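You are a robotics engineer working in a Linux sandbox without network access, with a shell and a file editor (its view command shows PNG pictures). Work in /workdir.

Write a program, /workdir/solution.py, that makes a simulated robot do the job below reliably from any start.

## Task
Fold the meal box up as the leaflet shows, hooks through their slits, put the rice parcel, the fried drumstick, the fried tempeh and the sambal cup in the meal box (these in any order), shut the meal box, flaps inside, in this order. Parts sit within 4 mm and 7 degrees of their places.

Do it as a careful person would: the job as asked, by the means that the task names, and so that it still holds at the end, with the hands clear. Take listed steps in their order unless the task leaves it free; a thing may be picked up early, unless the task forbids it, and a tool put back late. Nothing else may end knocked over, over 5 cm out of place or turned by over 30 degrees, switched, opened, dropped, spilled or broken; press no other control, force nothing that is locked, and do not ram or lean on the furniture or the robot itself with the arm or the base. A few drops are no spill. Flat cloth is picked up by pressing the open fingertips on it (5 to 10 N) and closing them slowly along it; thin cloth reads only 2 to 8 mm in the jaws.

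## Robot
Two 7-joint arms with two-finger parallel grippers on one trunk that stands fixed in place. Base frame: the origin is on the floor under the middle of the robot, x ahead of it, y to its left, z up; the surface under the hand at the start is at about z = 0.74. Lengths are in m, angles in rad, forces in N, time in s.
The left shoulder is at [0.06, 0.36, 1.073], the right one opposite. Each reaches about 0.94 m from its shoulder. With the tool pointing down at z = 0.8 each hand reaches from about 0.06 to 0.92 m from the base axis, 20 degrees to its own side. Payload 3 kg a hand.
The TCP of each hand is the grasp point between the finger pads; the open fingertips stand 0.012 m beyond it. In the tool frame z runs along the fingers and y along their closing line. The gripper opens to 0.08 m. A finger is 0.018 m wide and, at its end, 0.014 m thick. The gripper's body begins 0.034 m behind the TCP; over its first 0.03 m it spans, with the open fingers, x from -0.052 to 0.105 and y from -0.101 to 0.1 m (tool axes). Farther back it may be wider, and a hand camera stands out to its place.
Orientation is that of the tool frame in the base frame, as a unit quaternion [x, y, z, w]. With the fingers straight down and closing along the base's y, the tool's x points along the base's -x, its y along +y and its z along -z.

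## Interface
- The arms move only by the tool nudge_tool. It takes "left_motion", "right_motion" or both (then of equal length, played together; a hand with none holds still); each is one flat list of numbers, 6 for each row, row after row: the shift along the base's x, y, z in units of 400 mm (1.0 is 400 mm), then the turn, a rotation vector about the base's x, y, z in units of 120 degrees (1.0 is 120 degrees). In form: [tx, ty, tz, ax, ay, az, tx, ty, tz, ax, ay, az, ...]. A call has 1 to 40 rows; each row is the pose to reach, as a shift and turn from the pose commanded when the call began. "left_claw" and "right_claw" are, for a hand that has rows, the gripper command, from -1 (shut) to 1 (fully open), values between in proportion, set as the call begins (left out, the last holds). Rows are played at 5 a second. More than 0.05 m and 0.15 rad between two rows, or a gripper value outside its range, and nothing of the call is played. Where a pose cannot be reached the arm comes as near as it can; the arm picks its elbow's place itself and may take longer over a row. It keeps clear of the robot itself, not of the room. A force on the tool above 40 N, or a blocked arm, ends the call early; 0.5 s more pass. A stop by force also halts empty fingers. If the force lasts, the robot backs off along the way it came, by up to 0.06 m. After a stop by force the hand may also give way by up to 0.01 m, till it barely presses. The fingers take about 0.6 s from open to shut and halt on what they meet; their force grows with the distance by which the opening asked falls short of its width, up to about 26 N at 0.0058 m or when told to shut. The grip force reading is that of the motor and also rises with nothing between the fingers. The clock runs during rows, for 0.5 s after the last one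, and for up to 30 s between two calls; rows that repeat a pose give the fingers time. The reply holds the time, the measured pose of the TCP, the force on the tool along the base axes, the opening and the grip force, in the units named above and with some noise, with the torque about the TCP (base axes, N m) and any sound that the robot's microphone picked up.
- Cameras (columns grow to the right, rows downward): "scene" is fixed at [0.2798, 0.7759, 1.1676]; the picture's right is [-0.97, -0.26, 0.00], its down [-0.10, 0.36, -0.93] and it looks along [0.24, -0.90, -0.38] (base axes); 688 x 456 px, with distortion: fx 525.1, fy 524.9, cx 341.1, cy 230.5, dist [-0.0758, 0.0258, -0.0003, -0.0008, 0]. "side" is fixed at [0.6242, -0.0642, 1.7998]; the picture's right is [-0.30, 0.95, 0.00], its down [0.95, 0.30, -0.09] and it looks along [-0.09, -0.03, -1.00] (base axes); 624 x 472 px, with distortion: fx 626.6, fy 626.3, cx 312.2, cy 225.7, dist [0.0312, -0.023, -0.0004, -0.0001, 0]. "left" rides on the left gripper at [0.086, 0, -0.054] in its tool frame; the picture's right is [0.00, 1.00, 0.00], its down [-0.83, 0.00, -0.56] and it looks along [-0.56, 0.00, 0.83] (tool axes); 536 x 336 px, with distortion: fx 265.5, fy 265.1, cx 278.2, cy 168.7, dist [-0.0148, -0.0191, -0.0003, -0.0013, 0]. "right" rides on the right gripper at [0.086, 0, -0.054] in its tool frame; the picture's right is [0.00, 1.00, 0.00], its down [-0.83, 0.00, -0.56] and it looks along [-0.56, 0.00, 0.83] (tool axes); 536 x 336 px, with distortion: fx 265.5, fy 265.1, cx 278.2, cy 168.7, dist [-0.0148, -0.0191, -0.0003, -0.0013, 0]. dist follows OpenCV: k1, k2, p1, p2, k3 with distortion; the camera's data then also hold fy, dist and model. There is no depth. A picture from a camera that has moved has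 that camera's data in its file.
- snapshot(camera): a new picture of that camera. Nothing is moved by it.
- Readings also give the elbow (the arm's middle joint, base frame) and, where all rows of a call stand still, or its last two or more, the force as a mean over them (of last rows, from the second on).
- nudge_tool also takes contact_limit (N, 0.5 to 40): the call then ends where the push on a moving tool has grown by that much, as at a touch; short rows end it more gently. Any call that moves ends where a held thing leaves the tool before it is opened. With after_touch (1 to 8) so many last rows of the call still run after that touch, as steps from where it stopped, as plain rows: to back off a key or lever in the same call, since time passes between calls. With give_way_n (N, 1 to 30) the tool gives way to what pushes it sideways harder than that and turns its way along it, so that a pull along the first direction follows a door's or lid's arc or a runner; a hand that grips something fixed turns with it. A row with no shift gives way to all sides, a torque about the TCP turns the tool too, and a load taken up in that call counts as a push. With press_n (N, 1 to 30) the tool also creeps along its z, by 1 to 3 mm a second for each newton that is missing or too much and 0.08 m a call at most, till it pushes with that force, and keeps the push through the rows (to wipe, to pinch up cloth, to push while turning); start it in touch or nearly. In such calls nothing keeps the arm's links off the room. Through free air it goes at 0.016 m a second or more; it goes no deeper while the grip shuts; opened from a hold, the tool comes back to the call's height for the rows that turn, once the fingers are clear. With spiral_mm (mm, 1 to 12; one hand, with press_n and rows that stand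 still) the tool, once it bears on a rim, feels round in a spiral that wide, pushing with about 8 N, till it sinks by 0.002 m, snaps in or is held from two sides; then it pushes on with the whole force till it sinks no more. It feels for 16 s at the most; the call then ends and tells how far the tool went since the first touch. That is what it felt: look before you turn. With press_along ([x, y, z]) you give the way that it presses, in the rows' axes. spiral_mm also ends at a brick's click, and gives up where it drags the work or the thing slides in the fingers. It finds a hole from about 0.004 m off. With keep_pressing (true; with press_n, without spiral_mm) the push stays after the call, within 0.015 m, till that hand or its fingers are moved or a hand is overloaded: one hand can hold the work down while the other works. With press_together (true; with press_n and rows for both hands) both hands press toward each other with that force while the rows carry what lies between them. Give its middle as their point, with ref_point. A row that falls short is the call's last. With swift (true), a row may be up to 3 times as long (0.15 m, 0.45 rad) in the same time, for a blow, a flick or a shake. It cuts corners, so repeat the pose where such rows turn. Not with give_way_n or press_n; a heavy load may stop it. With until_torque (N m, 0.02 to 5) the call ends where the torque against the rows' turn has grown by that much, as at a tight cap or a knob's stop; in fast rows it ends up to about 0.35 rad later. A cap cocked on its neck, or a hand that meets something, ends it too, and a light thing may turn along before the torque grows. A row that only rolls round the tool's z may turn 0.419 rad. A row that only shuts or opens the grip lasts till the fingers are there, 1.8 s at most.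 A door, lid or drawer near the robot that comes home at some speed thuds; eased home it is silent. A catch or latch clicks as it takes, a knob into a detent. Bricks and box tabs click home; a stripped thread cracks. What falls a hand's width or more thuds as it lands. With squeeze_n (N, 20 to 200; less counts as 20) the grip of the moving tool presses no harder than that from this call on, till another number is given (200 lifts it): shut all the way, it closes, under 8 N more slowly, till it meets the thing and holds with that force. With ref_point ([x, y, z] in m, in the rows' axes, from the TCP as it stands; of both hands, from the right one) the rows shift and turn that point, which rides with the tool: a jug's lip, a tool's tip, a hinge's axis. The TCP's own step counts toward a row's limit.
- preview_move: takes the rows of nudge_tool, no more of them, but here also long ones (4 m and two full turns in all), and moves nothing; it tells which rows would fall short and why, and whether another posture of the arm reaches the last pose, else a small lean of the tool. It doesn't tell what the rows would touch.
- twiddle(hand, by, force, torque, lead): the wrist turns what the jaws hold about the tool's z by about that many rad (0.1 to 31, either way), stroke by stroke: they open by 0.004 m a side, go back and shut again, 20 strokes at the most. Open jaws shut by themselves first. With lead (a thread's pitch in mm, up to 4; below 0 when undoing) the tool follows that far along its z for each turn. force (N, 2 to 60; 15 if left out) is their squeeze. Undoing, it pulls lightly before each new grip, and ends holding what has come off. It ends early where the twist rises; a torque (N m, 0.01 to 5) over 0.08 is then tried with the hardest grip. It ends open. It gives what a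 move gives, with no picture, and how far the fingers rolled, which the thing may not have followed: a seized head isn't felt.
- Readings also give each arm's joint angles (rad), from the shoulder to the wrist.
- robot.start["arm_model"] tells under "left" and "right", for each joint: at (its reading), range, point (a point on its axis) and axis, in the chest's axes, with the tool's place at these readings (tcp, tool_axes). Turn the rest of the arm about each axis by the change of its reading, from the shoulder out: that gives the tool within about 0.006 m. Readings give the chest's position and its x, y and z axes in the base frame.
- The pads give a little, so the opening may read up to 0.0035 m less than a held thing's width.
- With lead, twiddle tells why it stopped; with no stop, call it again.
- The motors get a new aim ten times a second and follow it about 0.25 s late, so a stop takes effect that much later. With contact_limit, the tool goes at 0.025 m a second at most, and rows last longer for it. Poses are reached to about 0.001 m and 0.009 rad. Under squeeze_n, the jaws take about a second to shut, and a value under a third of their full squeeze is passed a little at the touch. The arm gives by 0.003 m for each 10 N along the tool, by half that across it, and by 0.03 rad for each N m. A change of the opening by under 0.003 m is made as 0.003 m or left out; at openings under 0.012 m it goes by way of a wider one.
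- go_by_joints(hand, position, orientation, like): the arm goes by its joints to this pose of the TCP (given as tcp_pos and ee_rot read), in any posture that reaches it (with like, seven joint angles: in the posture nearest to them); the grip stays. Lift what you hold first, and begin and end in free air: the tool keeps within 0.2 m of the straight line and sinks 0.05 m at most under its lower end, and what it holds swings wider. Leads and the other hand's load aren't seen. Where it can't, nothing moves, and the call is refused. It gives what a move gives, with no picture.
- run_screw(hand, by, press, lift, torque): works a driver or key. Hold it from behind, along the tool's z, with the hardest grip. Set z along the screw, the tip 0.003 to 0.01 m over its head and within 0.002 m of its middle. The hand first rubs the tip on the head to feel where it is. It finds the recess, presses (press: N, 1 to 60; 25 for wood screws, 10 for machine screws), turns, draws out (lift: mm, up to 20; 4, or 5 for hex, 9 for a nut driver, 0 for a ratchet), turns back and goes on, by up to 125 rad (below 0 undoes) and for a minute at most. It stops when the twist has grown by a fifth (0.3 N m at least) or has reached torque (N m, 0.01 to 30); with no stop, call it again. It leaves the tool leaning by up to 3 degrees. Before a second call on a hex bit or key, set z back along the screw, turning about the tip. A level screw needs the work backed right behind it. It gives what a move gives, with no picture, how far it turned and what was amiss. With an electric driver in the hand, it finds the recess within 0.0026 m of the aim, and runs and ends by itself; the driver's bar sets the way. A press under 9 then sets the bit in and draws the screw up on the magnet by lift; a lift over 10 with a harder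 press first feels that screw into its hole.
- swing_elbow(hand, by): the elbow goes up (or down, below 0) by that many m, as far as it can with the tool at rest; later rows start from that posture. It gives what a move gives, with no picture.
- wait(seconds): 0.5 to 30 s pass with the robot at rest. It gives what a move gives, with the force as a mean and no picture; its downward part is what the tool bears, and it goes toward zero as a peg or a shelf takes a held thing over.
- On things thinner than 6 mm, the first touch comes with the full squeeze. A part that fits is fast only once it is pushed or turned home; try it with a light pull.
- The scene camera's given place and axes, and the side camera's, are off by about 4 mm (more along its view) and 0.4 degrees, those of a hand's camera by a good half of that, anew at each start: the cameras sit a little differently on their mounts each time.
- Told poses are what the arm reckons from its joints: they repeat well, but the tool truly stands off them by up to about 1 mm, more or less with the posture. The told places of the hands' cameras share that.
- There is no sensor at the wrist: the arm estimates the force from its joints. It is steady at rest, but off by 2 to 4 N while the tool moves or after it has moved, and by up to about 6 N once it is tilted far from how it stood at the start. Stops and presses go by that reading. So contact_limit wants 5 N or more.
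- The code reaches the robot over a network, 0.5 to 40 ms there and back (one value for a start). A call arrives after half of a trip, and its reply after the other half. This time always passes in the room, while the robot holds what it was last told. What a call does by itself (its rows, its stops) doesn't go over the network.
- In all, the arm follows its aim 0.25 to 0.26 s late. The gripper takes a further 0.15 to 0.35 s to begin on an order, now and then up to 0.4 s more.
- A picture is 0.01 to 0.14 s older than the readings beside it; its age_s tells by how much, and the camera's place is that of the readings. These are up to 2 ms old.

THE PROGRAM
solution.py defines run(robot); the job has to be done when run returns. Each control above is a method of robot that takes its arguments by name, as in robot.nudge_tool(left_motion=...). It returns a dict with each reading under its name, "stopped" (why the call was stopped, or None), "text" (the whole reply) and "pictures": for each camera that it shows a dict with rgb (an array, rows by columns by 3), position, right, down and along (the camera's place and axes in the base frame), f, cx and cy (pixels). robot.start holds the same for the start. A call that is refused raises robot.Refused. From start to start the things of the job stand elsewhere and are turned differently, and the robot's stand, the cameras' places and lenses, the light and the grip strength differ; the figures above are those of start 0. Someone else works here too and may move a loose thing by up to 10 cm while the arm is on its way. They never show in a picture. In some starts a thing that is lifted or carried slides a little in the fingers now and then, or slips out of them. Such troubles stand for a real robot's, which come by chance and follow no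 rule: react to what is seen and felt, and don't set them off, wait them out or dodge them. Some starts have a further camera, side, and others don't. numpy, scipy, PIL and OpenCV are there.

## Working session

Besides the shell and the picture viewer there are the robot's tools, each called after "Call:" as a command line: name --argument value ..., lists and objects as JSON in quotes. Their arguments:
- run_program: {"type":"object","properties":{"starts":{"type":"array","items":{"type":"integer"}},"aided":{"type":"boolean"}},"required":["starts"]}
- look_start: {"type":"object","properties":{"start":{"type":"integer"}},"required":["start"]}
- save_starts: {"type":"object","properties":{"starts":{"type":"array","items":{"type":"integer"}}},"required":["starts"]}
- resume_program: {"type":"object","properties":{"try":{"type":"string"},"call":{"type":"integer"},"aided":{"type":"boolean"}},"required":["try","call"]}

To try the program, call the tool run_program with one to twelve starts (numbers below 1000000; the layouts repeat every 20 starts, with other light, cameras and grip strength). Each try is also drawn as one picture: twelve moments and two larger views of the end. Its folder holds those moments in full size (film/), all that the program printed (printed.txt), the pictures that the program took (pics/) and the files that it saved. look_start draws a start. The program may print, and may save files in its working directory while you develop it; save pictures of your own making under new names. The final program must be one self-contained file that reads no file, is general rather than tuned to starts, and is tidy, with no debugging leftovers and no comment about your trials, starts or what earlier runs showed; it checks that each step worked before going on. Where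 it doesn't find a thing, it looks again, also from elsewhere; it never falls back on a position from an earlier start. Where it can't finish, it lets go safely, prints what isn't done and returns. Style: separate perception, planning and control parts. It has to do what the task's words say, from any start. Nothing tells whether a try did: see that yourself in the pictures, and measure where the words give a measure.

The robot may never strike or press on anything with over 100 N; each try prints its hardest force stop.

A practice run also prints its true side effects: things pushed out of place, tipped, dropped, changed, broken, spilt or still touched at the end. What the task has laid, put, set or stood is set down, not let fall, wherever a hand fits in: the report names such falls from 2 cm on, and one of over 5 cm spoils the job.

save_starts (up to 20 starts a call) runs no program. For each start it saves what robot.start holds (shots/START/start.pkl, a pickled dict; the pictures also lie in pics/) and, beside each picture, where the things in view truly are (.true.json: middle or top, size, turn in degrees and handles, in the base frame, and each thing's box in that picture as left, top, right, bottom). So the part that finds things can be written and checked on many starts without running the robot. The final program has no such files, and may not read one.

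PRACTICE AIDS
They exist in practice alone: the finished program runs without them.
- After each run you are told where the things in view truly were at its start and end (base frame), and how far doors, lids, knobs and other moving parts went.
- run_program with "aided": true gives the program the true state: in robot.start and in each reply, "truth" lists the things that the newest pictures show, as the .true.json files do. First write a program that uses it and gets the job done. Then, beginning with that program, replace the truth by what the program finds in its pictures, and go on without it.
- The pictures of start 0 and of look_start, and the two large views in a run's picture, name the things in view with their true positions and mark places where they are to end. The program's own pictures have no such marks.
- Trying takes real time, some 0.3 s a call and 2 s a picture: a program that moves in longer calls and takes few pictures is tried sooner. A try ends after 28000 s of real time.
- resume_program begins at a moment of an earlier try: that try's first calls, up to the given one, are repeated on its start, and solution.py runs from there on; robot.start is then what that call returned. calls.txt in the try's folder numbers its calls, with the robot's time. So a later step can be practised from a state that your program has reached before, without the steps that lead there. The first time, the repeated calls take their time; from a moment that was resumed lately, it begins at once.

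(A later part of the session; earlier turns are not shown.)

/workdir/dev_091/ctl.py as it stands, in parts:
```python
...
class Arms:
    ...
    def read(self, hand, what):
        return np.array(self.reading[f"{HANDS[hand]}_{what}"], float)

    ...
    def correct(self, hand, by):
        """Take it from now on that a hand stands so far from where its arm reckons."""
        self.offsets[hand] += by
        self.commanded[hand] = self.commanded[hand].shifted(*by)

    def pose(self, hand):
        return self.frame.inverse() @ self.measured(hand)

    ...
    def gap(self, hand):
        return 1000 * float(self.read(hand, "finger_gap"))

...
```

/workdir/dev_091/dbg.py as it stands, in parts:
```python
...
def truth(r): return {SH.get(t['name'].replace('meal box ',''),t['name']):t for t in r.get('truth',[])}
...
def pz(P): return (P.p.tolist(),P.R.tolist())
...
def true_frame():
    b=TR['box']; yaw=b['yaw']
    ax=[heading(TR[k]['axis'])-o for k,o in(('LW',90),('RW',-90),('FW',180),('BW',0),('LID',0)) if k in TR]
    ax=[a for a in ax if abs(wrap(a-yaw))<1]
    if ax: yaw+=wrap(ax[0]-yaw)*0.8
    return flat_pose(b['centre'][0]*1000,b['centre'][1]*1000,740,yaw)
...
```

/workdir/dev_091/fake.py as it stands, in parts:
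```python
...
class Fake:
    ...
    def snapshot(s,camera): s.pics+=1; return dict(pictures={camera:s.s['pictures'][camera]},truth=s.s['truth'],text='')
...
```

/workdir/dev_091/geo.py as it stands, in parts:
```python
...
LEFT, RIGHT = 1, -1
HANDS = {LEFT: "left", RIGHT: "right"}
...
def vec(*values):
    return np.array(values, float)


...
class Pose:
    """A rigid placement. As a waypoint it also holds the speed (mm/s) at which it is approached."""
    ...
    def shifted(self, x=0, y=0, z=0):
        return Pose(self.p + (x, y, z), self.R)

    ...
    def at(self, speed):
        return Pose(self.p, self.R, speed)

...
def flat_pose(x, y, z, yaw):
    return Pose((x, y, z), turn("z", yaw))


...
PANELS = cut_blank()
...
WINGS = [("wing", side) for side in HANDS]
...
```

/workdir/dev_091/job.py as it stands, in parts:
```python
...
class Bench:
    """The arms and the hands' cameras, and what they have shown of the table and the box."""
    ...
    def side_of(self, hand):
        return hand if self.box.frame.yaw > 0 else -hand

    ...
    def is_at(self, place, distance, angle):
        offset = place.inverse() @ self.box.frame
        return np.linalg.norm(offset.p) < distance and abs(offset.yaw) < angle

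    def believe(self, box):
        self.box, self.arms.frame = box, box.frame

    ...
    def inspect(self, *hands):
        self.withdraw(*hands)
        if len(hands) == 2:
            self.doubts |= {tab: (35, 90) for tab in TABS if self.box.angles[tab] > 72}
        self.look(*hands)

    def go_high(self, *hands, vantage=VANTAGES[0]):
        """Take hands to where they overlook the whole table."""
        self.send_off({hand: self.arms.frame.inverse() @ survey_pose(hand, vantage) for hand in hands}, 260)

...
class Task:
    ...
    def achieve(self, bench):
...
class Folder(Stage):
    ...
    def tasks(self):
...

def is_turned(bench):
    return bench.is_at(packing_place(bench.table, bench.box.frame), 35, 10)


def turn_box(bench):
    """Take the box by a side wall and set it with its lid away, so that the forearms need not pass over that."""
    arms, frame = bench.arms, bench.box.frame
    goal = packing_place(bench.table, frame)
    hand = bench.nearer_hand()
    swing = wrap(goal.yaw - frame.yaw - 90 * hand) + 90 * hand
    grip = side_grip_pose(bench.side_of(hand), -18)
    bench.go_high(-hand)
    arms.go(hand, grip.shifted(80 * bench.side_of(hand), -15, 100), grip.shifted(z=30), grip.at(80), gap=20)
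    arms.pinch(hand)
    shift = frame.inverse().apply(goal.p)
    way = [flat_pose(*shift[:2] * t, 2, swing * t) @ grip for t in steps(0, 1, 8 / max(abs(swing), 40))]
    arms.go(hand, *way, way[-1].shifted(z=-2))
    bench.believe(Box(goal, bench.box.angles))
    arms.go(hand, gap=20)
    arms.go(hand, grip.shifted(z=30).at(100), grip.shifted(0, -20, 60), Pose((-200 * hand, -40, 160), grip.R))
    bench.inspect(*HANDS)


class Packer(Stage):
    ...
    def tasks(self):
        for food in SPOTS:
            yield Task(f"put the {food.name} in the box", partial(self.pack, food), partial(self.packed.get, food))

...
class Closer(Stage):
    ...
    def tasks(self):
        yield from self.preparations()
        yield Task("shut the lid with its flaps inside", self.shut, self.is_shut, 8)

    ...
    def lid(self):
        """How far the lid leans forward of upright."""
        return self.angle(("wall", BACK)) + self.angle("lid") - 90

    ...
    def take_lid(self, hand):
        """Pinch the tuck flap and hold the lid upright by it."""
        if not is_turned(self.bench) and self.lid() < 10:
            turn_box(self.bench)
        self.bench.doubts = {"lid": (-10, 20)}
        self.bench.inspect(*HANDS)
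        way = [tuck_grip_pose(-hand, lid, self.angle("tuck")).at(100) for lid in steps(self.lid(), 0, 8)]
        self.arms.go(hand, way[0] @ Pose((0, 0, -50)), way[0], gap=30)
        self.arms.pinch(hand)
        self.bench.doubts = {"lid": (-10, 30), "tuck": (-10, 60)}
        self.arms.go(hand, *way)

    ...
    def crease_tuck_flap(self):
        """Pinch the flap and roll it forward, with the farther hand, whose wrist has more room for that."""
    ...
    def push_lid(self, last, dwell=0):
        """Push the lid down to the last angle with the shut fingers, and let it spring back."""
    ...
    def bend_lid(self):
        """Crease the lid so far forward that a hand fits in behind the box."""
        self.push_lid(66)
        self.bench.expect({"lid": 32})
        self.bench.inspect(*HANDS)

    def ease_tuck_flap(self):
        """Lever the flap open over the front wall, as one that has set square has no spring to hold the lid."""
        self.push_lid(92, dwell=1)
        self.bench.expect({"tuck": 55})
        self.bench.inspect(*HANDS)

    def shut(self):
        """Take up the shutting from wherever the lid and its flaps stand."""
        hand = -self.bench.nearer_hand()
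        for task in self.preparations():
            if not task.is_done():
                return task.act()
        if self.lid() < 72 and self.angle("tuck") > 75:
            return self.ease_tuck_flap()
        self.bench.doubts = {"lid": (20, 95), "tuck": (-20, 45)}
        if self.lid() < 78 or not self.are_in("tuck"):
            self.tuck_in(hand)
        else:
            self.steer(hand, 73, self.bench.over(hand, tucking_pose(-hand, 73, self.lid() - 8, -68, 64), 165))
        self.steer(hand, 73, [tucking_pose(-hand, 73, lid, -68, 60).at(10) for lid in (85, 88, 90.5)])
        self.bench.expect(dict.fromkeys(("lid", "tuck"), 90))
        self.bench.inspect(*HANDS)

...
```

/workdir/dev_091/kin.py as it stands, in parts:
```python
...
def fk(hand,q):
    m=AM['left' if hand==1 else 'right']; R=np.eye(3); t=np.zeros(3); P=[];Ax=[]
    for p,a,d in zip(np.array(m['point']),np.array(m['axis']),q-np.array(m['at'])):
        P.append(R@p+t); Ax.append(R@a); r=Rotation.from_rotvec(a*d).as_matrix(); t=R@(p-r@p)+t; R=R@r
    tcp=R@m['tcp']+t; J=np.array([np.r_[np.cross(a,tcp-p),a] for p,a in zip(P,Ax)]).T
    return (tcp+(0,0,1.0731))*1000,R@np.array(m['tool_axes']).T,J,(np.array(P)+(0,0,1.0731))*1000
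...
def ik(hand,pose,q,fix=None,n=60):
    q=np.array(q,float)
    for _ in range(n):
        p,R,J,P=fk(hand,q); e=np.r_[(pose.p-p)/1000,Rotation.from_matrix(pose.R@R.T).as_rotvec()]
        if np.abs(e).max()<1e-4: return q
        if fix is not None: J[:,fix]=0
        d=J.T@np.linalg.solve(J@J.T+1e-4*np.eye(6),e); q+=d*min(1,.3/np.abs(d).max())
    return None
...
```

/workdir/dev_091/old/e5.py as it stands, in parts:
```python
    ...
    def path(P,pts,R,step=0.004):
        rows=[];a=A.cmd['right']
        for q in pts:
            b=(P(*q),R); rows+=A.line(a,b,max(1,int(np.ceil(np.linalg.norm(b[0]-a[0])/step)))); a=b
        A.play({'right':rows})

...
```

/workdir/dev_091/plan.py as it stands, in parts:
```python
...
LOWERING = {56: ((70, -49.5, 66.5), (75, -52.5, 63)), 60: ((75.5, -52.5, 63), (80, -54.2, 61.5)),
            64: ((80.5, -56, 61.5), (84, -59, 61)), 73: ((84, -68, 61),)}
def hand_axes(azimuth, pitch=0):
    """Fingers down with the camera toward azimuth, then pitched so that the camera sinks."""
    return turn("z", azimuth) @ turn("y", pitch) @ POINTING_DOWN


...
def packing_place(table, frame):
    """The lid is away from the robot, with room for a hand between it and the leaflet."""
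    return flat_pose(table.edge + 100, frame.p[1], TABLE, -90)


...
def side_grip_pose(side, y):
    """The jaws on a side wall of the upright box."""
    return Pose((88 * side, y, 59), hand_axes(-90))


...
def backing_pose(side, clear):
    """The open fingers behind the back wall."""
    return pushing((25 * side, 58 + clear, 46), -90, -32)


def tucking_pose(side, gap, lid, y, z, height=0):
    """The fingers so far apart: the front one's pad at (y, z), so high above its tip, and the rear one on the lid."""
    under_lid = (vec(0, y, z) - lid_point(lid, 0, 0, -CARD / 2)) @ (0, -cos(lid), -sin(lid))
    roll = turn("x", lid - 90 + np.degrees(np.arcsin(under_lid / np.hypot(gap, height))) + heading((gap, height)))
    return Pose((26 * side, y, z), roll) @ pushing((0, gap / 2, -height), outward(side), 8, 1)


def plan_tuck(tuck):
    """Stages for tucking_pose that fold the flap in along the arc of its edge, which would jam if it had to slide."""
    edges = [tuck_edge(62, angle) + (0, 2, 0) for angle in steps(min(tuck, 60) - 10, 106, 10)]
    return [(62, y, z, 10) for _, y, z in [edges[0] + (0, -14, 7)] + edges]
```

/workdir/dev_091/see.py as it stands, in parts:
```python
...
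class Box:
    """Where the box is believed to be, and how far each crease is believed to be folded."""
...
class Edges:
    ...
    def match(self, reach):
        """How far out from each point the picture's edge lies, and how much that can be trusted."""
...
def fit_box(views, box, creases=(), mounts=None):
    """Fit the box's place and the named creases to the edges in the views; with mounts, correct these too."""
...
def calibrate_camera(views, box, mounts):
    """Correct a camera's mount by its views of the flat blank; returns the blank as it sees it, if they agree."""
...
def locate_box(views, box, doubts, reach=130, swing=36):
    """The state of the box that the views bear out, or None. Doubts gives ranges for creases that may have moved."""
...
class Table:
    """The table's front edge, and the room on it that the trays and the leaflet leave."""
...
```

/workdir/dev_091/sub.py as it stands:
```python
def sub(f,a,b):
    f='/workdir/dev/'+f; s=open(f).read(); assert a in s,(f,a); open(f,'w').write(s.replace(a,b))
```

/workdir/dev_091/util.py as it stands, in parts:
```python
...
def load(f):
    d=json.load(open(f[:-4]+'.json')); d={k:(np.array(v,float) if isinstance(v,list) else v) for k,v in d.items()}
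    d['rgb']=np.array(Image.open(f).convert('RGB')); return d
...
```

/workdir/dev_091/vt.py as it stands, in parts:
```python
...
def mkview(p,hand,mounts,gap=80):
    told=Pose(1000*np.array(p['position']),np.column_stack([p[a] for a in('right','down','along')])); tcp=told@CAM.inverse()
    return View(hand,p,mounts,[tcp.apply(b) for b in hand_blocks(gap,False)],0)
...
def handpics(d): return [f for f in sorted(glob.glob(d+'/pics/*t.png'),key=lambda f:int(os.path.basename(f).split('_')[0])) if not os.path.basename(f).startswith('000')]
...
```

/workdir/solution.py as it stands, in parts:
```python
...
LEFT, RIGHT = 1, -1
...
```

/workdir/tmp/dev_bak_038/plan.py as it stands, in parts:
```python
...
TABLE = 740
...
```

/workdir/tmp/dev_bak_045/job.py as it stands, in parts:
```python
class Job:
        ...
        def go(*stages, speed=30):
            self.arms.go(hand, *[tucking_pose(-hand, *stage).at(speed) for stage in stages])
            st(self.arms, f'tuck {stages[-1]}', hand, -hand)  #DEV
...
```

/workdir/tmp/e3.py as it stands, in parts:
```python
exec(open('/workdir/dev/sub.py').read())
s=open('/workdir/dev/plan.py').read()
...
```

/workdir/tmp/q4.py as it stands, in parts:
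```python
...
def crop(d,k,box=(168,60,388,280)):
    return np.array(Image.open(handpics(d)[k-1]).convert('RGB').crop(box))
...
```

```bash
cd /workdir && python3 - <<'EOF'
from PIL import Image, ImageDraw
names=['585_left','593_left','594_right','609_left','610_right','613_left','625_left','629_left','640_left']
W,H=400,336
im=Image.new('RGB',(3*W,3*H))
for i,n in enumerate(names):
    a=Image.open(f'runs/091_start322/pics/{n}.png').convert('RGB').crop((78,0,478,336))
    ImageDraw.Draw(a).text((4,4),n,fill=(255,255,0))
    im.paste(a,((i%3)*W,(i//3)*H))
im.save('tmp/m1.png')
EOF
sed -n 533,562p runs/091_start322/calls.txt | tr '\n' ';'
```

```text
533 921.6 s wait;534 921.7 s snapshot;535 921.7 s snapshot;536 924.4 s nudge_tool;537 929.1 s nudge_tool;538 932.5 s nudge_tool;539 933.4 s nudge_tool;540 934.4 s wait;541 934.4 s snapshot;542 934.5 s snapshot;543 938.0 s go_by_joints;544 939.3 s go_by_joints;545 940.6 s go_by_joints;546 944.4 s nudge_tool;547 949.7 s nudge_tool;548 953.6 s nudge_tool;549 955.2 s nudge_tool;550 956.6 s nudge_tool;551 958.5 s nudge_tool;552 959.7 s nudge_tool;553 962.0 s nudge_tool;554 963.3 s nudge_tool;555 966.9 s nudge_tool;556 967.9 s wait;557 967.9 s snapshot;558 968.0 s snapshot;559 971.2 s nudge_tool;560 972.2 s wait;561 972.2 s snapshot;562 972.3 s snapshot;
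```

View /workdir/tmp/m1.png

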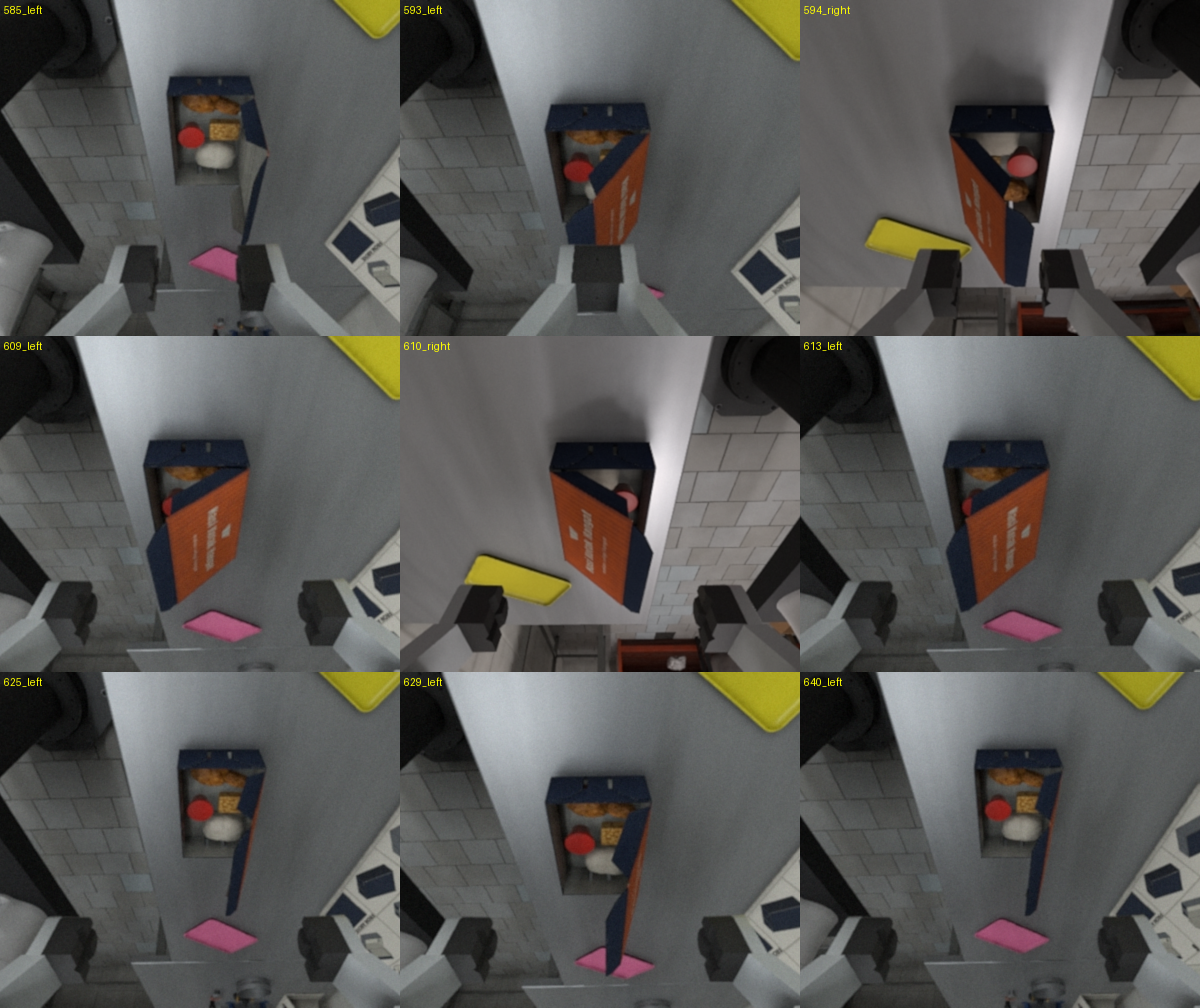

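```bash
cd /workdir && sed -n '/^def lid_point/,$p' dev/plan.py && cat > dev/x22.py <<'EOF'
def run(robot):
    B=Bench(robot); A=B.arms
    for c in('scene','right','left'): TR.update(truth(robot.snapshot(camera=c)))
    F=true_frame(); A.frame=F
    print({k:TR[k]['now'] for k in('TF','LID','BW','FW','LWG','RWG') if k in TR},[(A.pose(h).p.round(1),round(A.gap(h),1),(A.read(h,'contact_force')@F.R).round()) for h in HANDS],F.p,F.yaw)
EOF
python3 dev/mk.py x22.py
```

```text
def lid_point(angle, x, along, inward):
    """A point given from the lid's crease, with the lid so far forward of upright."""
    return vec(x, 59 - along * sin(angle) - inward * cos(angle), 58.75 + along * cos(angle) - inward * sin(angle))


def tuck_edge(lid, tuck):
    return lid_point(lid, 0, 114.5 + 28 * cos(tuck), 28 * sin(tuck))


def tuck_grip_pose(side, lid, tuck):
    """The jaws on the tuck flap, just above its crease."""
    grip = Pose((20 * side, 0, TIP + 5), hand_axes(outward(side)))
    return Pose(lid_point(lid, 0, 114.5, 0), turn("x", lid + tuck)) @ grip


def wing_pose(side, overlap, depth):
    """The front one of the fingers, 16 mm apart, so far inside the edge of the upright lid and ahead of it."""
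    axes = hand_axes(outward(side), 40)
    return Pose(lid_point(0, (86.5 - overlap) * side, 80, depth) + axes @ (FINGER_HALF_WIDTH, -8 * side, -TIP), axes)


def lid_push_pose(side, lid):
    """The shut fingers on the outside of the lid."""
    return Pose(lid_point(lid, 0, 106, -CARD / 2) + (0, 14, TIP), hand_axes(outward(side)))


def backing_pose(side, clear):
    """The open fingers behind the back wall."""
    return pushing((25 * side, 58 + clear, 46), -90, -32)


def tucking_pose(side, gap, lid, y, z, height=0):
    """The fingers so far apart: the front one's pad at (y, z), so high above its tip, and the rear one on the lid."""
    under_lid = (vec(0, y, z) - lid_point(lid, 0, 0, -CARD / 2)) @ (0, -cos(lid), -sin(lid))
    roll = turn("x", lid - 90 + np.degrees(np.arcsin(under_lid / np.hypot(gap, height))) + heading((gap, height)))
    return Pose((26 * side, y, z), roll) @ pushing((0, gap / 2, -height), outward(side), 8, 1)


def plan_tuck(tuck):
    """Stages for tucking_pose that fold the flap in along the arc of its edge, which would jam if it had to slide."""
    edges = [tuck_edge(62, angle) + (0, 2, 0) for angle in steps(min(tuck, 60) - 10, 106, 10)]
    return [(62, y, z, 10) for _, y, z in [edges[0] + (0, -14, 7)] + edges]
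```

Call:
resume_program --try "091_start322" --call 547 --aided true

```text
start 322: the program ran to its end; ended at 951 s after 4 calls; force stops 0; side effects: meal box lid is still touched; picture: runs/092_start322/film.png
truly, at the start (base frame, m): meal box middle [0.573, -0.093, 0.741], turned -97.0 degrees; rice parcel middle [0.581, -0.472, 0.76], turned 44.0 degrees; meal box inside top [0.573, -0.093, 0.741], turned -97.0 degrees; fried drumstick middle [0.711, 0.249, 0.759], turned 64.0 degrees; fried tempeh middle [0.797, 0.216, 0.753], turned 50.0 degrees; sambal cup middle [0.652, -0.536, 0.757], turned 48.0 degrees; meal box front left hook middle [0.515, 0.051, 0.741], turned to 0.0 degrees (shut 90.0, open 0.0); meal box front left corner tab middle [0.503, 0.026, 0.741], turned to 0.0 degrees (shut 90.0, open 0.0); meal box left wall middle [0.588, 0.023, 0.741], turned to 0.0 degrees (shut 90.0, open 0.0); meal box front wall middle [0.487, -0.082, 0.741], turned to -0.0 degrees (shut 90.0, open 0.0); meal box back left hook middle [0.666, 0.031, 0.741], turned to 0.0 degrees (shut 90.0, open 0.0); meal box back left corner tab middle [0.672, 0.004, 0.741], turned to 0.0 degrees (shut 90.0, open 0.0); meal box right wall middle [0.558, -0.21, 0.741], turned to 0.0 degrees (shut 90.0, open 0.0); meal box back right hook middle [0.632, -0.237, 0.741], turned to 0.0 degrees (shut 90.0, open 0.0); meal box front right hook middle [0.481, -0.218, 0.741], turned to 0.0 degrees (shut 90.0, open 0.0); meal box back right corner tab middle [0.644, -0.212, 0.741], turned to 0.0 degrees (shut 90.0, open 0.0)
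truly, at the end (base frame, m): meal box middle [0.555, 0.003, 0.741], turned -91.0 degrees; rice parcel middle [0.567, -0.048, 0.757], turned 80.0 degrees; meal box inside top [0.555, 0.003, 0.741], turned -91.0 degrees; fried drumstick middle [0.561, 0.054, 0.756], turned 70.0 degrees; fried tempeh middle [0.582, 0.001, 0.75], turned -2.0 degrees; sambal cup middle [0.526, -0.003, 0.754], turned 37.0 degrees; meal box tuck flap middle [0.5, 0.004, 0.854], turned to 33.5 degrees (shut 90.0, open 0.0); meal box back wall middle [0.613, 0.001, 0.769], turned to 90.2 degrees (shut 90.0, open 0.0); meal box lid middle [0.563, 0.002, 0.826], turned to 60.2 degrees (shut 90.0, open 0.0); meal box back left corner tab middle [0.597, 0.092, 0.768], turned to 89.8 degrees (shut 90.0, open 0.0); meal box back left hook middle [0.575, 0.088, 0.758], turned to 90.0 degrees (shut 90.0, open 0.0); meal box left lid wing middle [0.561, 0.088, 0.818], turned to 92.7 degrees (shut 90.0, open 0.0); meal box front wall middle [0.497, 0.004, 0.769], turned to 89.7 degrees (shut 90.0, open 0.0); meal box right lid wing middle [0.557, -0.083, 0.818], turned to 93.2 degrees (shut 90.0, open 0.0); meal box left wall middle [0.557, 0.091, 0.77], turned to 89.6 degrees (shut 90.0, open 0.0); meal box front left hook middle [0.539, 0.088, 0.759], turned to 90.0 degrees (shut 90.0, open 0.0)
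truly, parts that move: meal box front left hook turns from 90 (shut) to 0 (open) degrees: 0 at the start, -0.2 to 172 on the way, 90 at the end; meal box front left corner tab turns from 90 (shut) to 0 (open) degrees: 0 at the start, -0.2 to 90.5 on the way, 89.7 at the end; meal box left wall turns from 90 (shut) to 0 (open) degrees: 0 at the start, 0 to 167.1 on the way, 89.6 at the end; meal box front wall turns from 90 (shut) to 0 (open) degrees: -0 at the start, -0 to 90.5 on the way, 89.7 at the end; meal box back left hook turns from 90 (shut) to 0 (open) degrees: 0 at the start, -0.2 to 172 on the way, 90 at the end; meal box back left corner tab turns from 90 (shut) to 0 (open) degrees: 0 at the start, -0.1 to 124.4 on the way, 89.8 at the end; meal box right wall turns from 90 (shut) to 0 (open) degrees: 0 at the start, 0 to 168.8 on the way, 89.9 at the end; meal box back right hook turns from 90 (shut) to 0 (open) degrees: 0 at the start, -0.1 to 172 on the way, 90.4 at the end
{'TF': 33.5, 'LID': 60.2, 'BW': 90.2, 'FW': 89.7, 'LWG': 92.7, 'RWG': 93.2} [(array([-25.6,  73.3,  51.4]), 80.0, array([ 2., -1., -2.])), (array([ 19.2, -52.6, 122.4]), 56.2, array([-0., -1., -1.]))] [555.   3. 740.] -91.11661027054008
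```

Call:
resume_program --try "091_start322" --call 548 --aided true

```text
start 322: the program ran to its end; ended at 955 s after 4 calls; force stops 0; side effects: meal box lid is still touched; meal box flap is still touched; picture: runs/093_start322/film.png
truly, at the start (base frame, m): meal box middle [0.573, -0.093, 0.741], turned -97.0 degrees; rice parcel middle [0.581, -0.472, 0.76], turned 44.0 degrees; meal box inside top [0.573, -0.093, 0.741], turned -97.0 degrees; fried drumstick middle [0.711, 0.249, 0.759], turned 64.0 degrees; fried tempeh middle [0.797, 0.216, 0.753], turned 50.0 degrees; sambal cup middle [0.652, -0.536, 0.757], turned 48.0 degrees; meal box front left hook middle [0.515, 0.051, 0.741], turned to 0.0 degrees (shut 90.0, open 0.0); meal box front left corner tab middle [0.503, 0.026, 0.741], turned to 0.0 degrees (shut 90.0, open 0.0); meal box left wall middle [0.588, 0.023, 0.741], turned to 0.0 degrees (shut 90.0, open 0.0); meal box front wall middle [0.487, -0.082, 0.741], turned to -0.0 degrees (shut 90.0, open 0.0); meal box back left hook middle [0.666, 0.031, 0.741], turned to 0.0 degrees (shut 90.0, open 0.0); meal box back left corner tab middle [0.672, 0.004, 0.741], turned to 0.0 degrees (shut 90.0, open 0.0); meal box right wall middle [0.558, -0.21, 0.741], turned to 0.0 degrees (shut 90.0, open 0.0); meal box back right hook middle [0.632, -0.237, 0.741], turned to 0.0 degrees (shut 90.0, open 0.0); meal box front right hook middle [0.481, -0.218, 0.741], turned to 0.0 degrees (shut 90.0, open 0.0); meal box back right corner tab middle [0.644, -0.212, 0.741], turned to 0.0 degrees (shut 90.0, open 0.0)
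truly, at the end (base frame, m): meal box middle [0.554, 0.004, 0.741], turned -92.0 degrees; rice parcel middle [0.566, -0.047, 0.757], turned 80.0 degrees; fried drumstick middle [0.561, 0.055, 0.756], turned 69.0 degrees; fried tempeh middle [0.581, 0.002, 0.75], turned -3.0 degrees; sambal cup middle [0.526, -0.002, 0.754], turned 37.0 degrees; meal box lid middle [0.566, 0.003, 0.832], turned to 54.2 degrees (shut 90.0, open 0.0); meal box back wall middle [0.612, 0.002, 0.769], turned to 89.4 degrees (shut 90.0, open 0.0); meal box tuck flap middle [0.507, 0.005, 0.863], turned to 47.6 degrees (shut 90.0, open 0.0); meal box right lid wing middle [0.559, -0.082, 0.824], turned to 93.2 degrees (shut 90.0, open 0.0); meal box front wall middle [0.495, 0.005, 0.769], turned to 89.7 degrees (shut 90.0, open 0.0); meal box right wall middle [0.551, -0.085, 0.77], turned to 89.9 degrees (shut 90.0, open 0.0); meal box left wall middle [0.556, 0.092, 0.77], turned to 89.6 degrees (shut 90.0, open 0.0); meal box front right corner tab middle [0.512, -0.085, 0.768], turned to 89.9 degrees (shut 90.0, open 0.0); meal box back right hook middle [0.57, -0.082, 0.759], turned to 90.4 degrees (shut 90.0, open 0.0); meal box back right corner tab middle [0.591, -0.088, 0.768], turned to 89.7 degrees (shut 90.0, open 0.0); yellow tray middle [0.74, 0.248, 0.746], turned 56.0 degrees
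truly, parts that move: meal box front left hook turns from 90 (shut) to 0 (open) degrees: 0 at the start, 0 to 0 on the way, 0 at the end; meal box front left corner tab turns from 90 (shut) to 0 (open) degrees: 0 at the start, 0 to 0 on the way, 0 at the end; meal box left wall turns from 90 (shut) to 0 (open) degrees: 0 at the start, 0 to 89.6 on the way, 89.6 at the end; meal box front wall turns from 90 (shut) to 0 (open) degrees: -0 at the start, -0 to 89.7 on the way, 89.7 at the end; meal box back left hook turns from 90 (shut) to 0 (open) degrees: 0 at the start, 0 to 0 on the way, 0 at the end; meal box back left corner tab turns from 90 (shut) to 0 (open) degrees: 0 at the start, 0 to 89.8 on the way, 89.8 at the end; meal box right wall turns from 90 (shut) to 0 (open) degrees: 0 at the start, 0 to 89.9 on the way, 89.9 at the end; meal box back right hook turns from 90 (shut) to 0 (open) degrees: 0 at the start, 0 to 90.4 on the way, 90.4 at the end
{'TF': 47.6, 'LID': 54.2, 'BW': 89.4, 'FW': 89.7, 'LWG': 92.7, 'RWG': 93.2} [(array([-25.4,  73.9,  51.5]), 80.0, array([ 3.,  0., -1.])), (array([ 20. , -15.7,  96.8]), 57.3, array([-1.,  0.,  4.]))] [554.   4. 740.] -91.77468640132437
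```

```bash
cd /workdir && grep -n "^LOWERING" -B2 -A4 dev/plan.py && cd tmp && python3 - <<'EOF'
import sys; sys.path.insert(0,'/workdir')
from solution import *
hand=RIGHT
print('backing',backing_pose(hand,0.5).p.round(1))
for t in (25,30,33.5,38,45):
    arc=[tucking_pose(-hand,56,*s) for s in plan_tuck(t)]
    print(t,arc[0].p.round(1),arc[-1].p.round(1))
for g,ss in LOWERING.items(): print(g,[tucking_pose(-hand,g,*s).p.round(1) for s in ss][-1])
EOF
grep -h -A6 "^backed" /workdir/runs/074_start27[2-3]/log.txt | cut -c1-150
```

```text
17-# Stages for tucking_pose that take the folded flap in over the front wall, for each opening of the fingers.
18-# These have to open step by step, or the lid would wedge between them as it comes level.
19:LOWERING = {56: ((70, -49.5, 66.5), (75, -52.5, 63)), 60: ((75.5, -52.5, 63), (80, -54.2, 61.5)),
20-            64: ((80.5, -56, 61.5), (84, -59, 61)), 73: ((84, -68, 61),)}
21-
22-
23-def hand_axes(azimuth, pitch=0):
backing [-25.   72.5  51.4]
25 [ 18.8 -53.3 123.9] [ 18.8 -18.9  93.1]
30 [ 18.8 -53.7 122.6] [ 18.8 -18.9  93.1]
33.5 [ 18.8 -53.8 121.7] [ 18.8 -18.9  93.1]
38 [ 18.8 -53.9 120.5] [ 18.8 -18.9  93.1]
45 [ 18.8 -53.8 118.6] [ 18.8 -18.9  93.1]
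56 [ 18.8 -27.9  81.7]
60 [ 18.8 -26.1  78.3]
64 [ 18.8 -27.9  76.2]
73 [ 18.8 -32.3  76.2]
backed 795.6 l[-0.   0.3 -0.3] F[-1.  0. -1.] | [1. 0. 1.] 1 t0 FW=88.6
tuck 56.6 799.8 r[0.1 0.1 0.8] F[1. 0. 2.] | [ 1. -1.  1.] 1 t0 BW=89.4 TF=109.2
tuck 57.0 801.4 r[-0.1  0.4  0.8] F[0. 2. 3.] | [ 0. -4.  1.] -0 t0 LID=73 TF=110.2
tuck 60.5 802.8 r[-0.1 -0.1  0.7] F[ 1. -0.  1.] | [ 1. -2.  1.] 1 t0 LID=79.3 TF=100.6
tuck 64.6 803.8 r[-0.5 -0.2  0.8] F[0. 0. 1.] | [ 1. -1.  1.] 1 t0 LID=84 TF=90.7
tuck 72.6 805.0 r[-0.2  0.2  0.2] F[2. 1. 0.] | [ 1. -2.  1.] 1 t0 
tuck 72.6 808.6 r[-0.2  0.1  0.5] F[1. 0. 1.] | [ 1. -2.  1.] 1 t0 LID=90.5 TF=86.4
--
backed 891.6 r[-0.3  0.   0.1] F[-1. -1.  0.] | [ 1. -1.  1.] -0 t0 
tuck 56.2 894.8 l[ 0.3 -0.   0.1] F[ 1. -2.  2.] | [ 1. -1.  1.] -0 t0 BW=88.7 TF=113.6
tuck 56.9 896.0 l[0.2 0.2 0.7] F[0. 1. 4.] | [ 1. -4.  1.] -0 t0 LID=71.6
tuck 60.3 896.9 l[ 0.4 -0.3  0.7] F[ 1. -1.  6.] | [ 2. -2.  1.] -0 t0 LID=78.1 TF=108.4
tuck 65.0 898.4 l[0.5 0.1 0.6] F[2. 1. 4.] | [ 1. -2.  1.] -0 t0 LID=82.2 TF=94.4
tuck 73.1 899.6 l[-0.1 -0.5 -0.6] F[1. 1. 1.] | [ 1. -4.  1.] 1 t0 LID=83.8 TF=89.6
tuck 72.9 903.3 l[-0.1 -0.2  0.5] F[ 1. -1.  3.] | [ 1. -4.  1.] 1 t0 LID=89.7 TF=86.2
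```

```bash
cd /workdir
python3 - <<'EOF'
import glob,re,numpy as np
R=[]
for f in sorted(glob.glob('runs/06[89]_*/log.txt')+glob.glob('runs/07[45]_*/log.txt')+glob.glob('runs/06[67]_*/log.txt')):
    L=open(f).read().split('\n')
    for i,l in enumerate(L):
        if l.startswith('backed'):
            r=[]
            for k in (1,2,3):
                m=re.match(r'tuck (\S+) \S+ [lr]\[(.*?)\]',L[i+k])
                if m: r+=[float(m[1]),np.linalg.norm([float(x) for x in m[2].split()])]
            if len(r)==6: R.append(r)
R=np.array(R); print(len(R)); print(np.percentile(R,[0,50,90,100],axis=0).round(1)); print(np.sort(R[:,1])[-6:].round(1))
EOF
cat dev/x16.py | head -20 | cut -c1-200; grep -n "def side_grip_pose" -A4 dev/plan.py; python3 -c "
import json;L=json.load(open('/workdir/dev/layouts.json'));print({k:(v.get('edge') if isinstance(v,dict) else v[0]) for k,v in (L.items() if isinstance(L,dict) else enumerate(L))})"; grep -n "^def " dev/vt.py tmp/k0.py dev/kin.py | cut -c1-120
```

```text
43
[[55.2  0.3 55.4  0.4 59.7  0.4]
 [56.2  1.3 56.5  1.  60.4  1. ]
 [56.6  2.3 56.9  1.5 60.9  1.6]
 [57.   3.5 57.4  2.3 61.2  3.1]]
[2.  2.4 2.4 2.6 3.2 3.5]
def run(robot):
    B=Bench(robot); A=B.arms
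    tasks=trace_start(B,[task for stage in (Folder, Packer, Closer) for task in stage(B).tasks()]); F,P=stages(); h=RIGHT
    P.first_grips[h]=plan_grip(h,RICE,flat_pose(*HOME[:2],744,HOME[2]),B.box)
    def tilt(tag):
        B.view(h); t=TR[CUP.name]; log('>>',tag,'tilt',t['tilt'],A.frame.inverse().apply(1000*vec(*t['centre'])),'left',P.rightings_left); st(A,'box')
    try:
        P.rightings_left=0; P.approach(CUP); A.go(h,A.aim(h).shifted(z=90)); v=B.view(h)
        shape,pose=find_fallen_cup(v,best_rated(FoodFinder(v,CUP).find(cells_near(v.pose.p,250))))
        g=plan_grip(h,shape,pose,B.box); P.grasp(h,shape,g)
        P.put_back(h,shape,plan_grip(h,shape,B.box.frame@flat_pose(*NEAR,0,0),B.box)); A.go(h,A.aim(h).shifted(z=200)); tilt('near')
        P.rightings_left=6; P.approach(CUP); tilt('righted')
    except Exception as e:
        import traceback; log(traceback.format_exc()[-600:])
216:def side_grip_pose(side, y):
217-    """The jaws on a side wall of the upright box."""
218-    return Pose((88 * side, y, 59), hand_axes(-90))
219-
220-
{'0': 348, '1': 340, '2': 436, '3': 342, '4': 340, '5': 450, '6': 350, '7': 350, '8': 440, '9': 346, '10': 448, '11': 342, '12': 442, '13': 390, '14': 398, '15': 438, '16': 388, '17': 454, '18': 394, '19': 400}
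dev/vt.py:6:def mkview(p,hand,mounts,gap=80):
dev/vt.py:9:def draw(v,box,s=2,crop=True):
dev/vt.py:16:def runpics(d): return {tuple(np.round(json.load(open(f))['position'],3)):f[:-5]+'.png' for f in glob.glob(
dev/vt.py:17:def handpics(d): return [f for f in sorted(glob.glob(d+'/pics/*t.png'),key=lambda f:int(os.path.basename(f)
dev/vt.py:18:def review(f,v,M):
dev/vt.py:21:def looks(d): return [eval(l) for l in open(d+'/looks.txt')]
dev/vt.py:22:def mkbox(b): return b and Box(flat_pose(*b[0],b[1]),b[2])
dev/vt.py:24:def index(d):
dev/vt.py:30:def getlook(I,k):
dev/vt.py:33:def recal(I):
tmp/k0.py:6:def follow(h,q,way):
tmp/k0.py:11:def posture(h,pose,d):
tmp/k0.py:16:def margin(Q): m=np.minimum(Q-LIM[:,0],LIM[:,1]-Q).min(0); return round(float(m.min()),2),int(m.argmin())+1
dev/kin.py:4:def fk(hand,q):
dev/kin.py:11:def ik(hand,pose,q,fix=None,n=60):
dev/kin.py:19:def capsules(hand,q,s=1):
dev/kin.py:23:def between(CA,CB):
dev/kin.py:26:def joints(r):
```

```bash
cd /workdir && sed -n '/^def trace_task/,/^def trace_end/p' dev/dbg.py | cut -c1-260; cat dev/mk.py | cut -c1-220; sed -n 33,42p dev/vt.py | cut -c1-200; sed -n 1,8p dev/x15.py | cut -c1-220; ls runs/091_start322/pics | grep png | head -20 | tr '\n' ' '
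```

```text
def trace_task(task,B,attempt):
    A=B.arms; F,P=stages(); log(f"== {ALL.index(task)} {task.aim} {'RETRY '*(attempt>{1:9,13:3}.get(ALL.index(task),0))}{A.reading['time']}")
    print(repr(dict(n=ALL.index(task),t=A.reading['time'],cmd={h:pz(p) for h,p in A.commanded.items()},box=bz(B.box),mounts={h:pz(m) for h,m in B.mounts.items()},holder=B.holder,off={h:o.tolist() for h,o in A.offsets.items()},
        edge=B.table and int(B.table.edge),place=F.place and pz(F.place),rise={h:float(r) for h,r in F.rise.items()},packed={f.name:pz(p) for f,p in P.packed.items()})),file=TASKS); TASKS.flush()
RESUME=[]; LAST=99
def trace_start(B,tasks):
    ALL.extend(tasks)
    if not RESUME: return tasks[:LAST]
    R=min(RESUME,key=lambda r:abs(r['t']+.5-B.arms.reading['time'])); F,P=stages(); mk=lambda t:Pose(t[0],np.array(t[1])); b=R['box']
    B.arms.commanded={h:mk(t) for h,t in R['cmd'].items()}; B.believe(Box(flat_pose(*b[0],b[1]),b[2])); B.mounts.update({h:mk(m) for h,m in R['mounts'].items()}); B.holder=R['holder']
    B.arms.offsets.update({h:vec(*o) for h,o in R.get('off',{}).items()})
    B.table=Table.__new__(Table); B.table.edge=R['edge']; B.table.room=np.full((400,800),99.); F.place=mk(R['place']); F.rise=R['rise']
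    P.packed.update({f:mk(R['packed'][f.name]) for f in SPOTS if f.name in R['packed']})
    return tasks[R['n']:LAST]
def trace_end(B):
#!/usr/bin/env python3
"""mk.py files... : concatenates into solution.py, adds which_start(robot) for experiments"""
import sys,glob,json,re
F={}
for f in glob.glob('/workdir/shots/*/pics/000_scene.json'):
    F[int(f.split('/')[-3])]=json.load(open(f))['position']
src=''.join(open('/workdir/dev/'+f).read()+'\n' for f in 'geo.py see.py plan.py ctl.py job.py dbg.py'.split()+[a for a in sys.argv[1:] if a.endswith('.py')])
for f in sys.argv[1:]:
    if '=' in f: src+=f+'\n'
    if '@' in f:   # run@task : restores the state at the task's first attempt, prints the call to resume at
        r,n=f.split('@'); d=glob.glob(f'/workdir/runs/{r}*')[0] if '_' not in r else '/workdir/runs/'+r
        S=[s for s in map(eval,open(d+'/tasks.txt')) if s['n']==int(n.split('.')[0])][int((n+'.0').split('.')[1])]; src+=f'\nRESUME.append({S!r})\n'
        print('resume',d,[l for l in open(d+'/calls.txt') if l[0].isdigit() and 'snapshot' not in l and float(l.split()[1])<=S['t']+.06][-1])
if 'which_start' in src:
    src+=f"\n_FP={F}\ndef which_start(robot):\n    p=robot.start['pictures']['scene']['position']\n    return min(_FP,key=lambda k:np.linalg.norm(p-_FP[k]))\n"
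compile(src,'solution.py','exec')
open('/workdir/solution.py','w').write(src)
import symtable,builtins
top=symtable.symtable(src,'solution.py','exec'); known={s.get_name() for s in top.get_symbols() if s.is_assigned() or s.is_imported() or s.is_namespace()}|set(dir(builtins))
def walk(t):
    for s in t.get_symbols():
        if s.is_global() and s.is_referenced() and s.get_name() not in known: print('UNDEFINED',s.get_name(),'in',t.get_name())
    for c in t.get_children(): walk(c)
walk(top)
def recal(I):
    k=[k for k in I if k<0][0]; V,B,T,S=getlook(I,k); M=V[0].mounts
    for h in M: M[h]=Pose()
    for _ in range(2): B=fit_box(V,B,mounts=M)
    return V,B,T,M
def run(robot):
    B=Bench(robot); A=B.arms
    B.table=Table.__new__(Table); B.table.edge=340; B.table.room=np.full((400,800),99.)
    ang={k:90 for k in PANELS}; ang.update({'floor':0,'lid':0,'tuck':0,**dict.fromkeys(WINGS,34)})
    B.believe(Box(flat_pose(440,-5,TABLE,-90),ang))
    P=Packer(B); h=RIGHT
    P.packed={RICE:flat_pose(48,16,1.5,0),TEMPEH:flat_pose(-1,29,1.5,0),DRUMSTICK:flat_pose(-52,0,1.5,-18)}
    def tilt(tag):
000_left.png 000_right.png 000_scene.png 000_side.png 008_left.png 009_right.png 013_right.png 026_left.png 027_right.png 031_right.png 040_left.png 041_right.png 045_left.png 052_left.png 053_right.png 056_left.png 060_left.png 063_left.png 067_left.png 075_right.png 
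```

```bash
cd /workdir && python3 - <<'EOF'
exec(open('dev/sub.py').read())
sub('plan.py','''def side_grip_pose(side, y):
    """The jaws on a side wall of the upright box."""
    return Pose((88 * side, y, 59), hand_axes(-90))''','''def side_grip_pose(side, y, pitch=0):
    """The jaws on a side wall of the upright box."""
    return Pose((88 * side, y, 59), hand_axes(-90, pitch))''')
sub('job.py','''def is_turned(bench):
    return bench.is_at(packing_place(bench.table, bench.box.frame), 35, 10)''','''def is_turned(bench, within=35):
    return bench.is_at(packing_place(bench.table, bench.box.frame), within, 10)''')
sub('job.py','''    grip = side_grip_pose(bench.side_of(hand), -18)
    bench.go_high(-hand)
    arms.go(hand, grip.shifted(80 * bench.side_of(hand), -15, 100), grip.shifted(z=30), grip.at(80), gap=20)''','''    side = bench.side_of(hand)
    grip = side_grip_pose(side, -42, 10) if bench.box.angles["lid"] > 6 else side_grip_pose(side, -18)
    bench.go_high(-hand)
    arms.go(hand, grip.shifted(80 * side, -15, 100), grip.shifted(z=30), grip.at(80), gap=20)''')
sub('job.py','''        if not is_turned(self.bench) and self.lid() < 10:
''','''        if not is_turned(self.bench) and self.lid() < 25:
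''')
sub('job.py','''fits in behind the box."""
        self.push_lid(66)''','''fits in behind the box."""
        if not is_turned(self.bench, 15):
            turn_box(self.bench)
        self.push_lid(66)''')
sub('job.py','''            return self.ease_tuck_flap()
''','''            return self.ease_tuck_flap()
        if self.lid() < 72 and not is_turned(self.bench, 50):
            return self.crease_tuck_flap()
''')
sub('job.py','self.shut, self.is_shut, 8)','self.shut, self.is_shut, 12)')
EOF
python3 dev/mk.py; grep -n "def hand_axes" -A6 dev/plan.py; sed -n 1,8p dev/vt.py | cut -c1-200; cd tmp; cat > c9.py <<'EOF'
import sys; sys.path[:0]=['/workdir','/workdir/dev']
from vt import *
from util import load
d='/workdir/runs/091_start322'
fs=handpics(d); print([os.path.basename(f) for f in fs[13:23]])
M={h:Pose() for h in HANDS}
V=[mkview(load(f),1 if 'left' in f else -1,M) for f in fs[11:21]]
B=Box(flat_pose(555,0,TABLE,90),dict.fromkeys(PANELS,0))
B=locate_box(V[:2],B,{}); B=fit_box(V[:2],B,mounts=M)
S={1:calibrate_camera(V[2:6],B,M),-1:calibrate_camera(V[6:10],B,M)}
print({h:S[h].frame.p for h in S})
open('/workdir/dev/x23m.py','w').write(f"MOUNTS={ {h:pz(m) for h,m in M.items()} }\nOFF={ {h:((S[-h].frame.p-S[h].frame.p)/2).tolist() for h in S} }\n")
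EOF
python3 c9.py
cat > k9.py <<'EOF'
exec(open('/workdir/tmp/k0.py').read().split("def margin")[0])
for Y in (0,-150,60):
  out=[]
  for X in (555,570,580,590,600,613):
    hand=RIGHT if Y>=0 else LEFT
    P=flat_pose(X,Y,740,-90)@backing_pose(hand,14)
    q=vec(0.2,0.3,0.1,1.5,0,0.9,0.3)
    r=kin.ik(-hand,P,q,n=300); q=r[0] if isinstance(r,tuple) else r
    out.append((X,round(float(np.linalg.norm(kin.fk(-hand,q)[0]-P.p)),1),round(float(q[3]),2)))
  print(Y,out)
EOF
python3 k9.py 2>&1 | tail -5
```

```text
23:def hand_axes(azimuth, pitch=0):
24-    """Fingers down with the camera toward azimuth, then pitched so that the camera sinks."""
25-    return turn("z", azimuth) @ turn("y", pitch) @ POINTING_DOWN
26-
27-
28-def outward(hand):
29-    return 90 - 90 * hand
import time,pickle
for f in('geo','see','plan','util'): exec(compile(open(f'/workdir/dev/{f}.py').read(),f'/workdir/dev/{f}.py','exec'))
np.set_printoptions(precision=1,suppress=True,linewidth=200)
CAM=Pose((86,0,-54),np.column_stack([(0,1,0),(-.829,0,-.559),(-.559,0,.829)]))
FLAT={n:0 for n in PANELS}
def mkview(p,hand,mounts,gap=80):
    told=Pose(1000*np.array(p['position']),np.column_stack([p[a] for a in('right','down','along')])); tcp=told@CAM.inverse()
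    return View(hand,p,mounts,[tcp.apply(b) for b in hand_blocks(gap,False)],0)
['063_left.png', '067_left.png', '075_right.png', '079_right.png', '082_right.png', '086_right.png', '097_left.png', '110_left.png', '118_right.png', '131_right.png']
{1: array([556. ,  -0.8, 740. ]), -1: array([555.8,  -4.3, 740. ])}
Traceback (most recent call last):
  File "/workdir/tmp/k9.py", line 8, in <module>
    r=kin.ik(-hand,P,q,n=300); q=r[0] if isinstance(r,tuple) else r
      ^^^
NameError: name 'kin' is not defined. Did you mean: 'sin'?Traceback (most recent call last):
  File "/workdir/tmp/c9.py", line 12, in <module>
    open('/workdir/dev/x23m.py','w').write(f"MOUNTS={ {h:pz(m) for h,m in M.items()} }\nOFF={ {h:((S[-h].frame.p-S[h].frame.p)/2).tolist() for h in S} }\n")
                                                         ^^
NameError: name 'pz' is not defined
```

```bash
cd /workdir/tmp && sed -i 's/h:pz(m) for/h:(m.p.tolist(),m.R.tolist()) for/' c9.py && python3 c9.py | tail -1; sed -i 's/kin\.//g' k9.py; python3 k9.py 2>&1 | tail -4; cd .. && cat > dev/x23.py <<'EOF'
def run(robot):
    B=Bench(robot); A=B.arms
    ALL.extend([task for stage in (Folder, Packer, Closer) for task in stage(B).tasks()])
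    B.mounts.update({h:Pose(p,np.array(R)) for h,(p,R) in MOUNTS.items()})
    for h in HANDS: A.correct(h,vec(*OFF[h]))
    B.table=Table.__new__(Table); B.table.edge=440; B.table.room=np.full((400,800),99.)
    ang={k:90 for k in PANELS}; ang.update({'floor':0,**dict.fromkeys(WINGS,93)})
    B.believe(Box(flat_pose(555,3,TABLE,-91),ang))
    B.doubts={"lid": (20, 95), "tuck": (-20, 45)}
    B.inspect(*HANDS)
    print(ALL[-1].achieve(B))
EOF
python3 dev/mk.py x23m.py x23.py
```

```text
{1: array([556. ,  -0.8, 740. ]), -1: array([555.8,  -4.3, 740. ])}
  File "/workdir/dev/kin.py", line 6, in fk
    for p,a,d in zip(np.array(m['point']),np.array(m['axis']),q-np.array(m['at'])):
                                                              ~^~~~~~~~~~~~~~~~~~
TypeError: unsupported operand type(s) for -: 'NoneType' and 'float'
```

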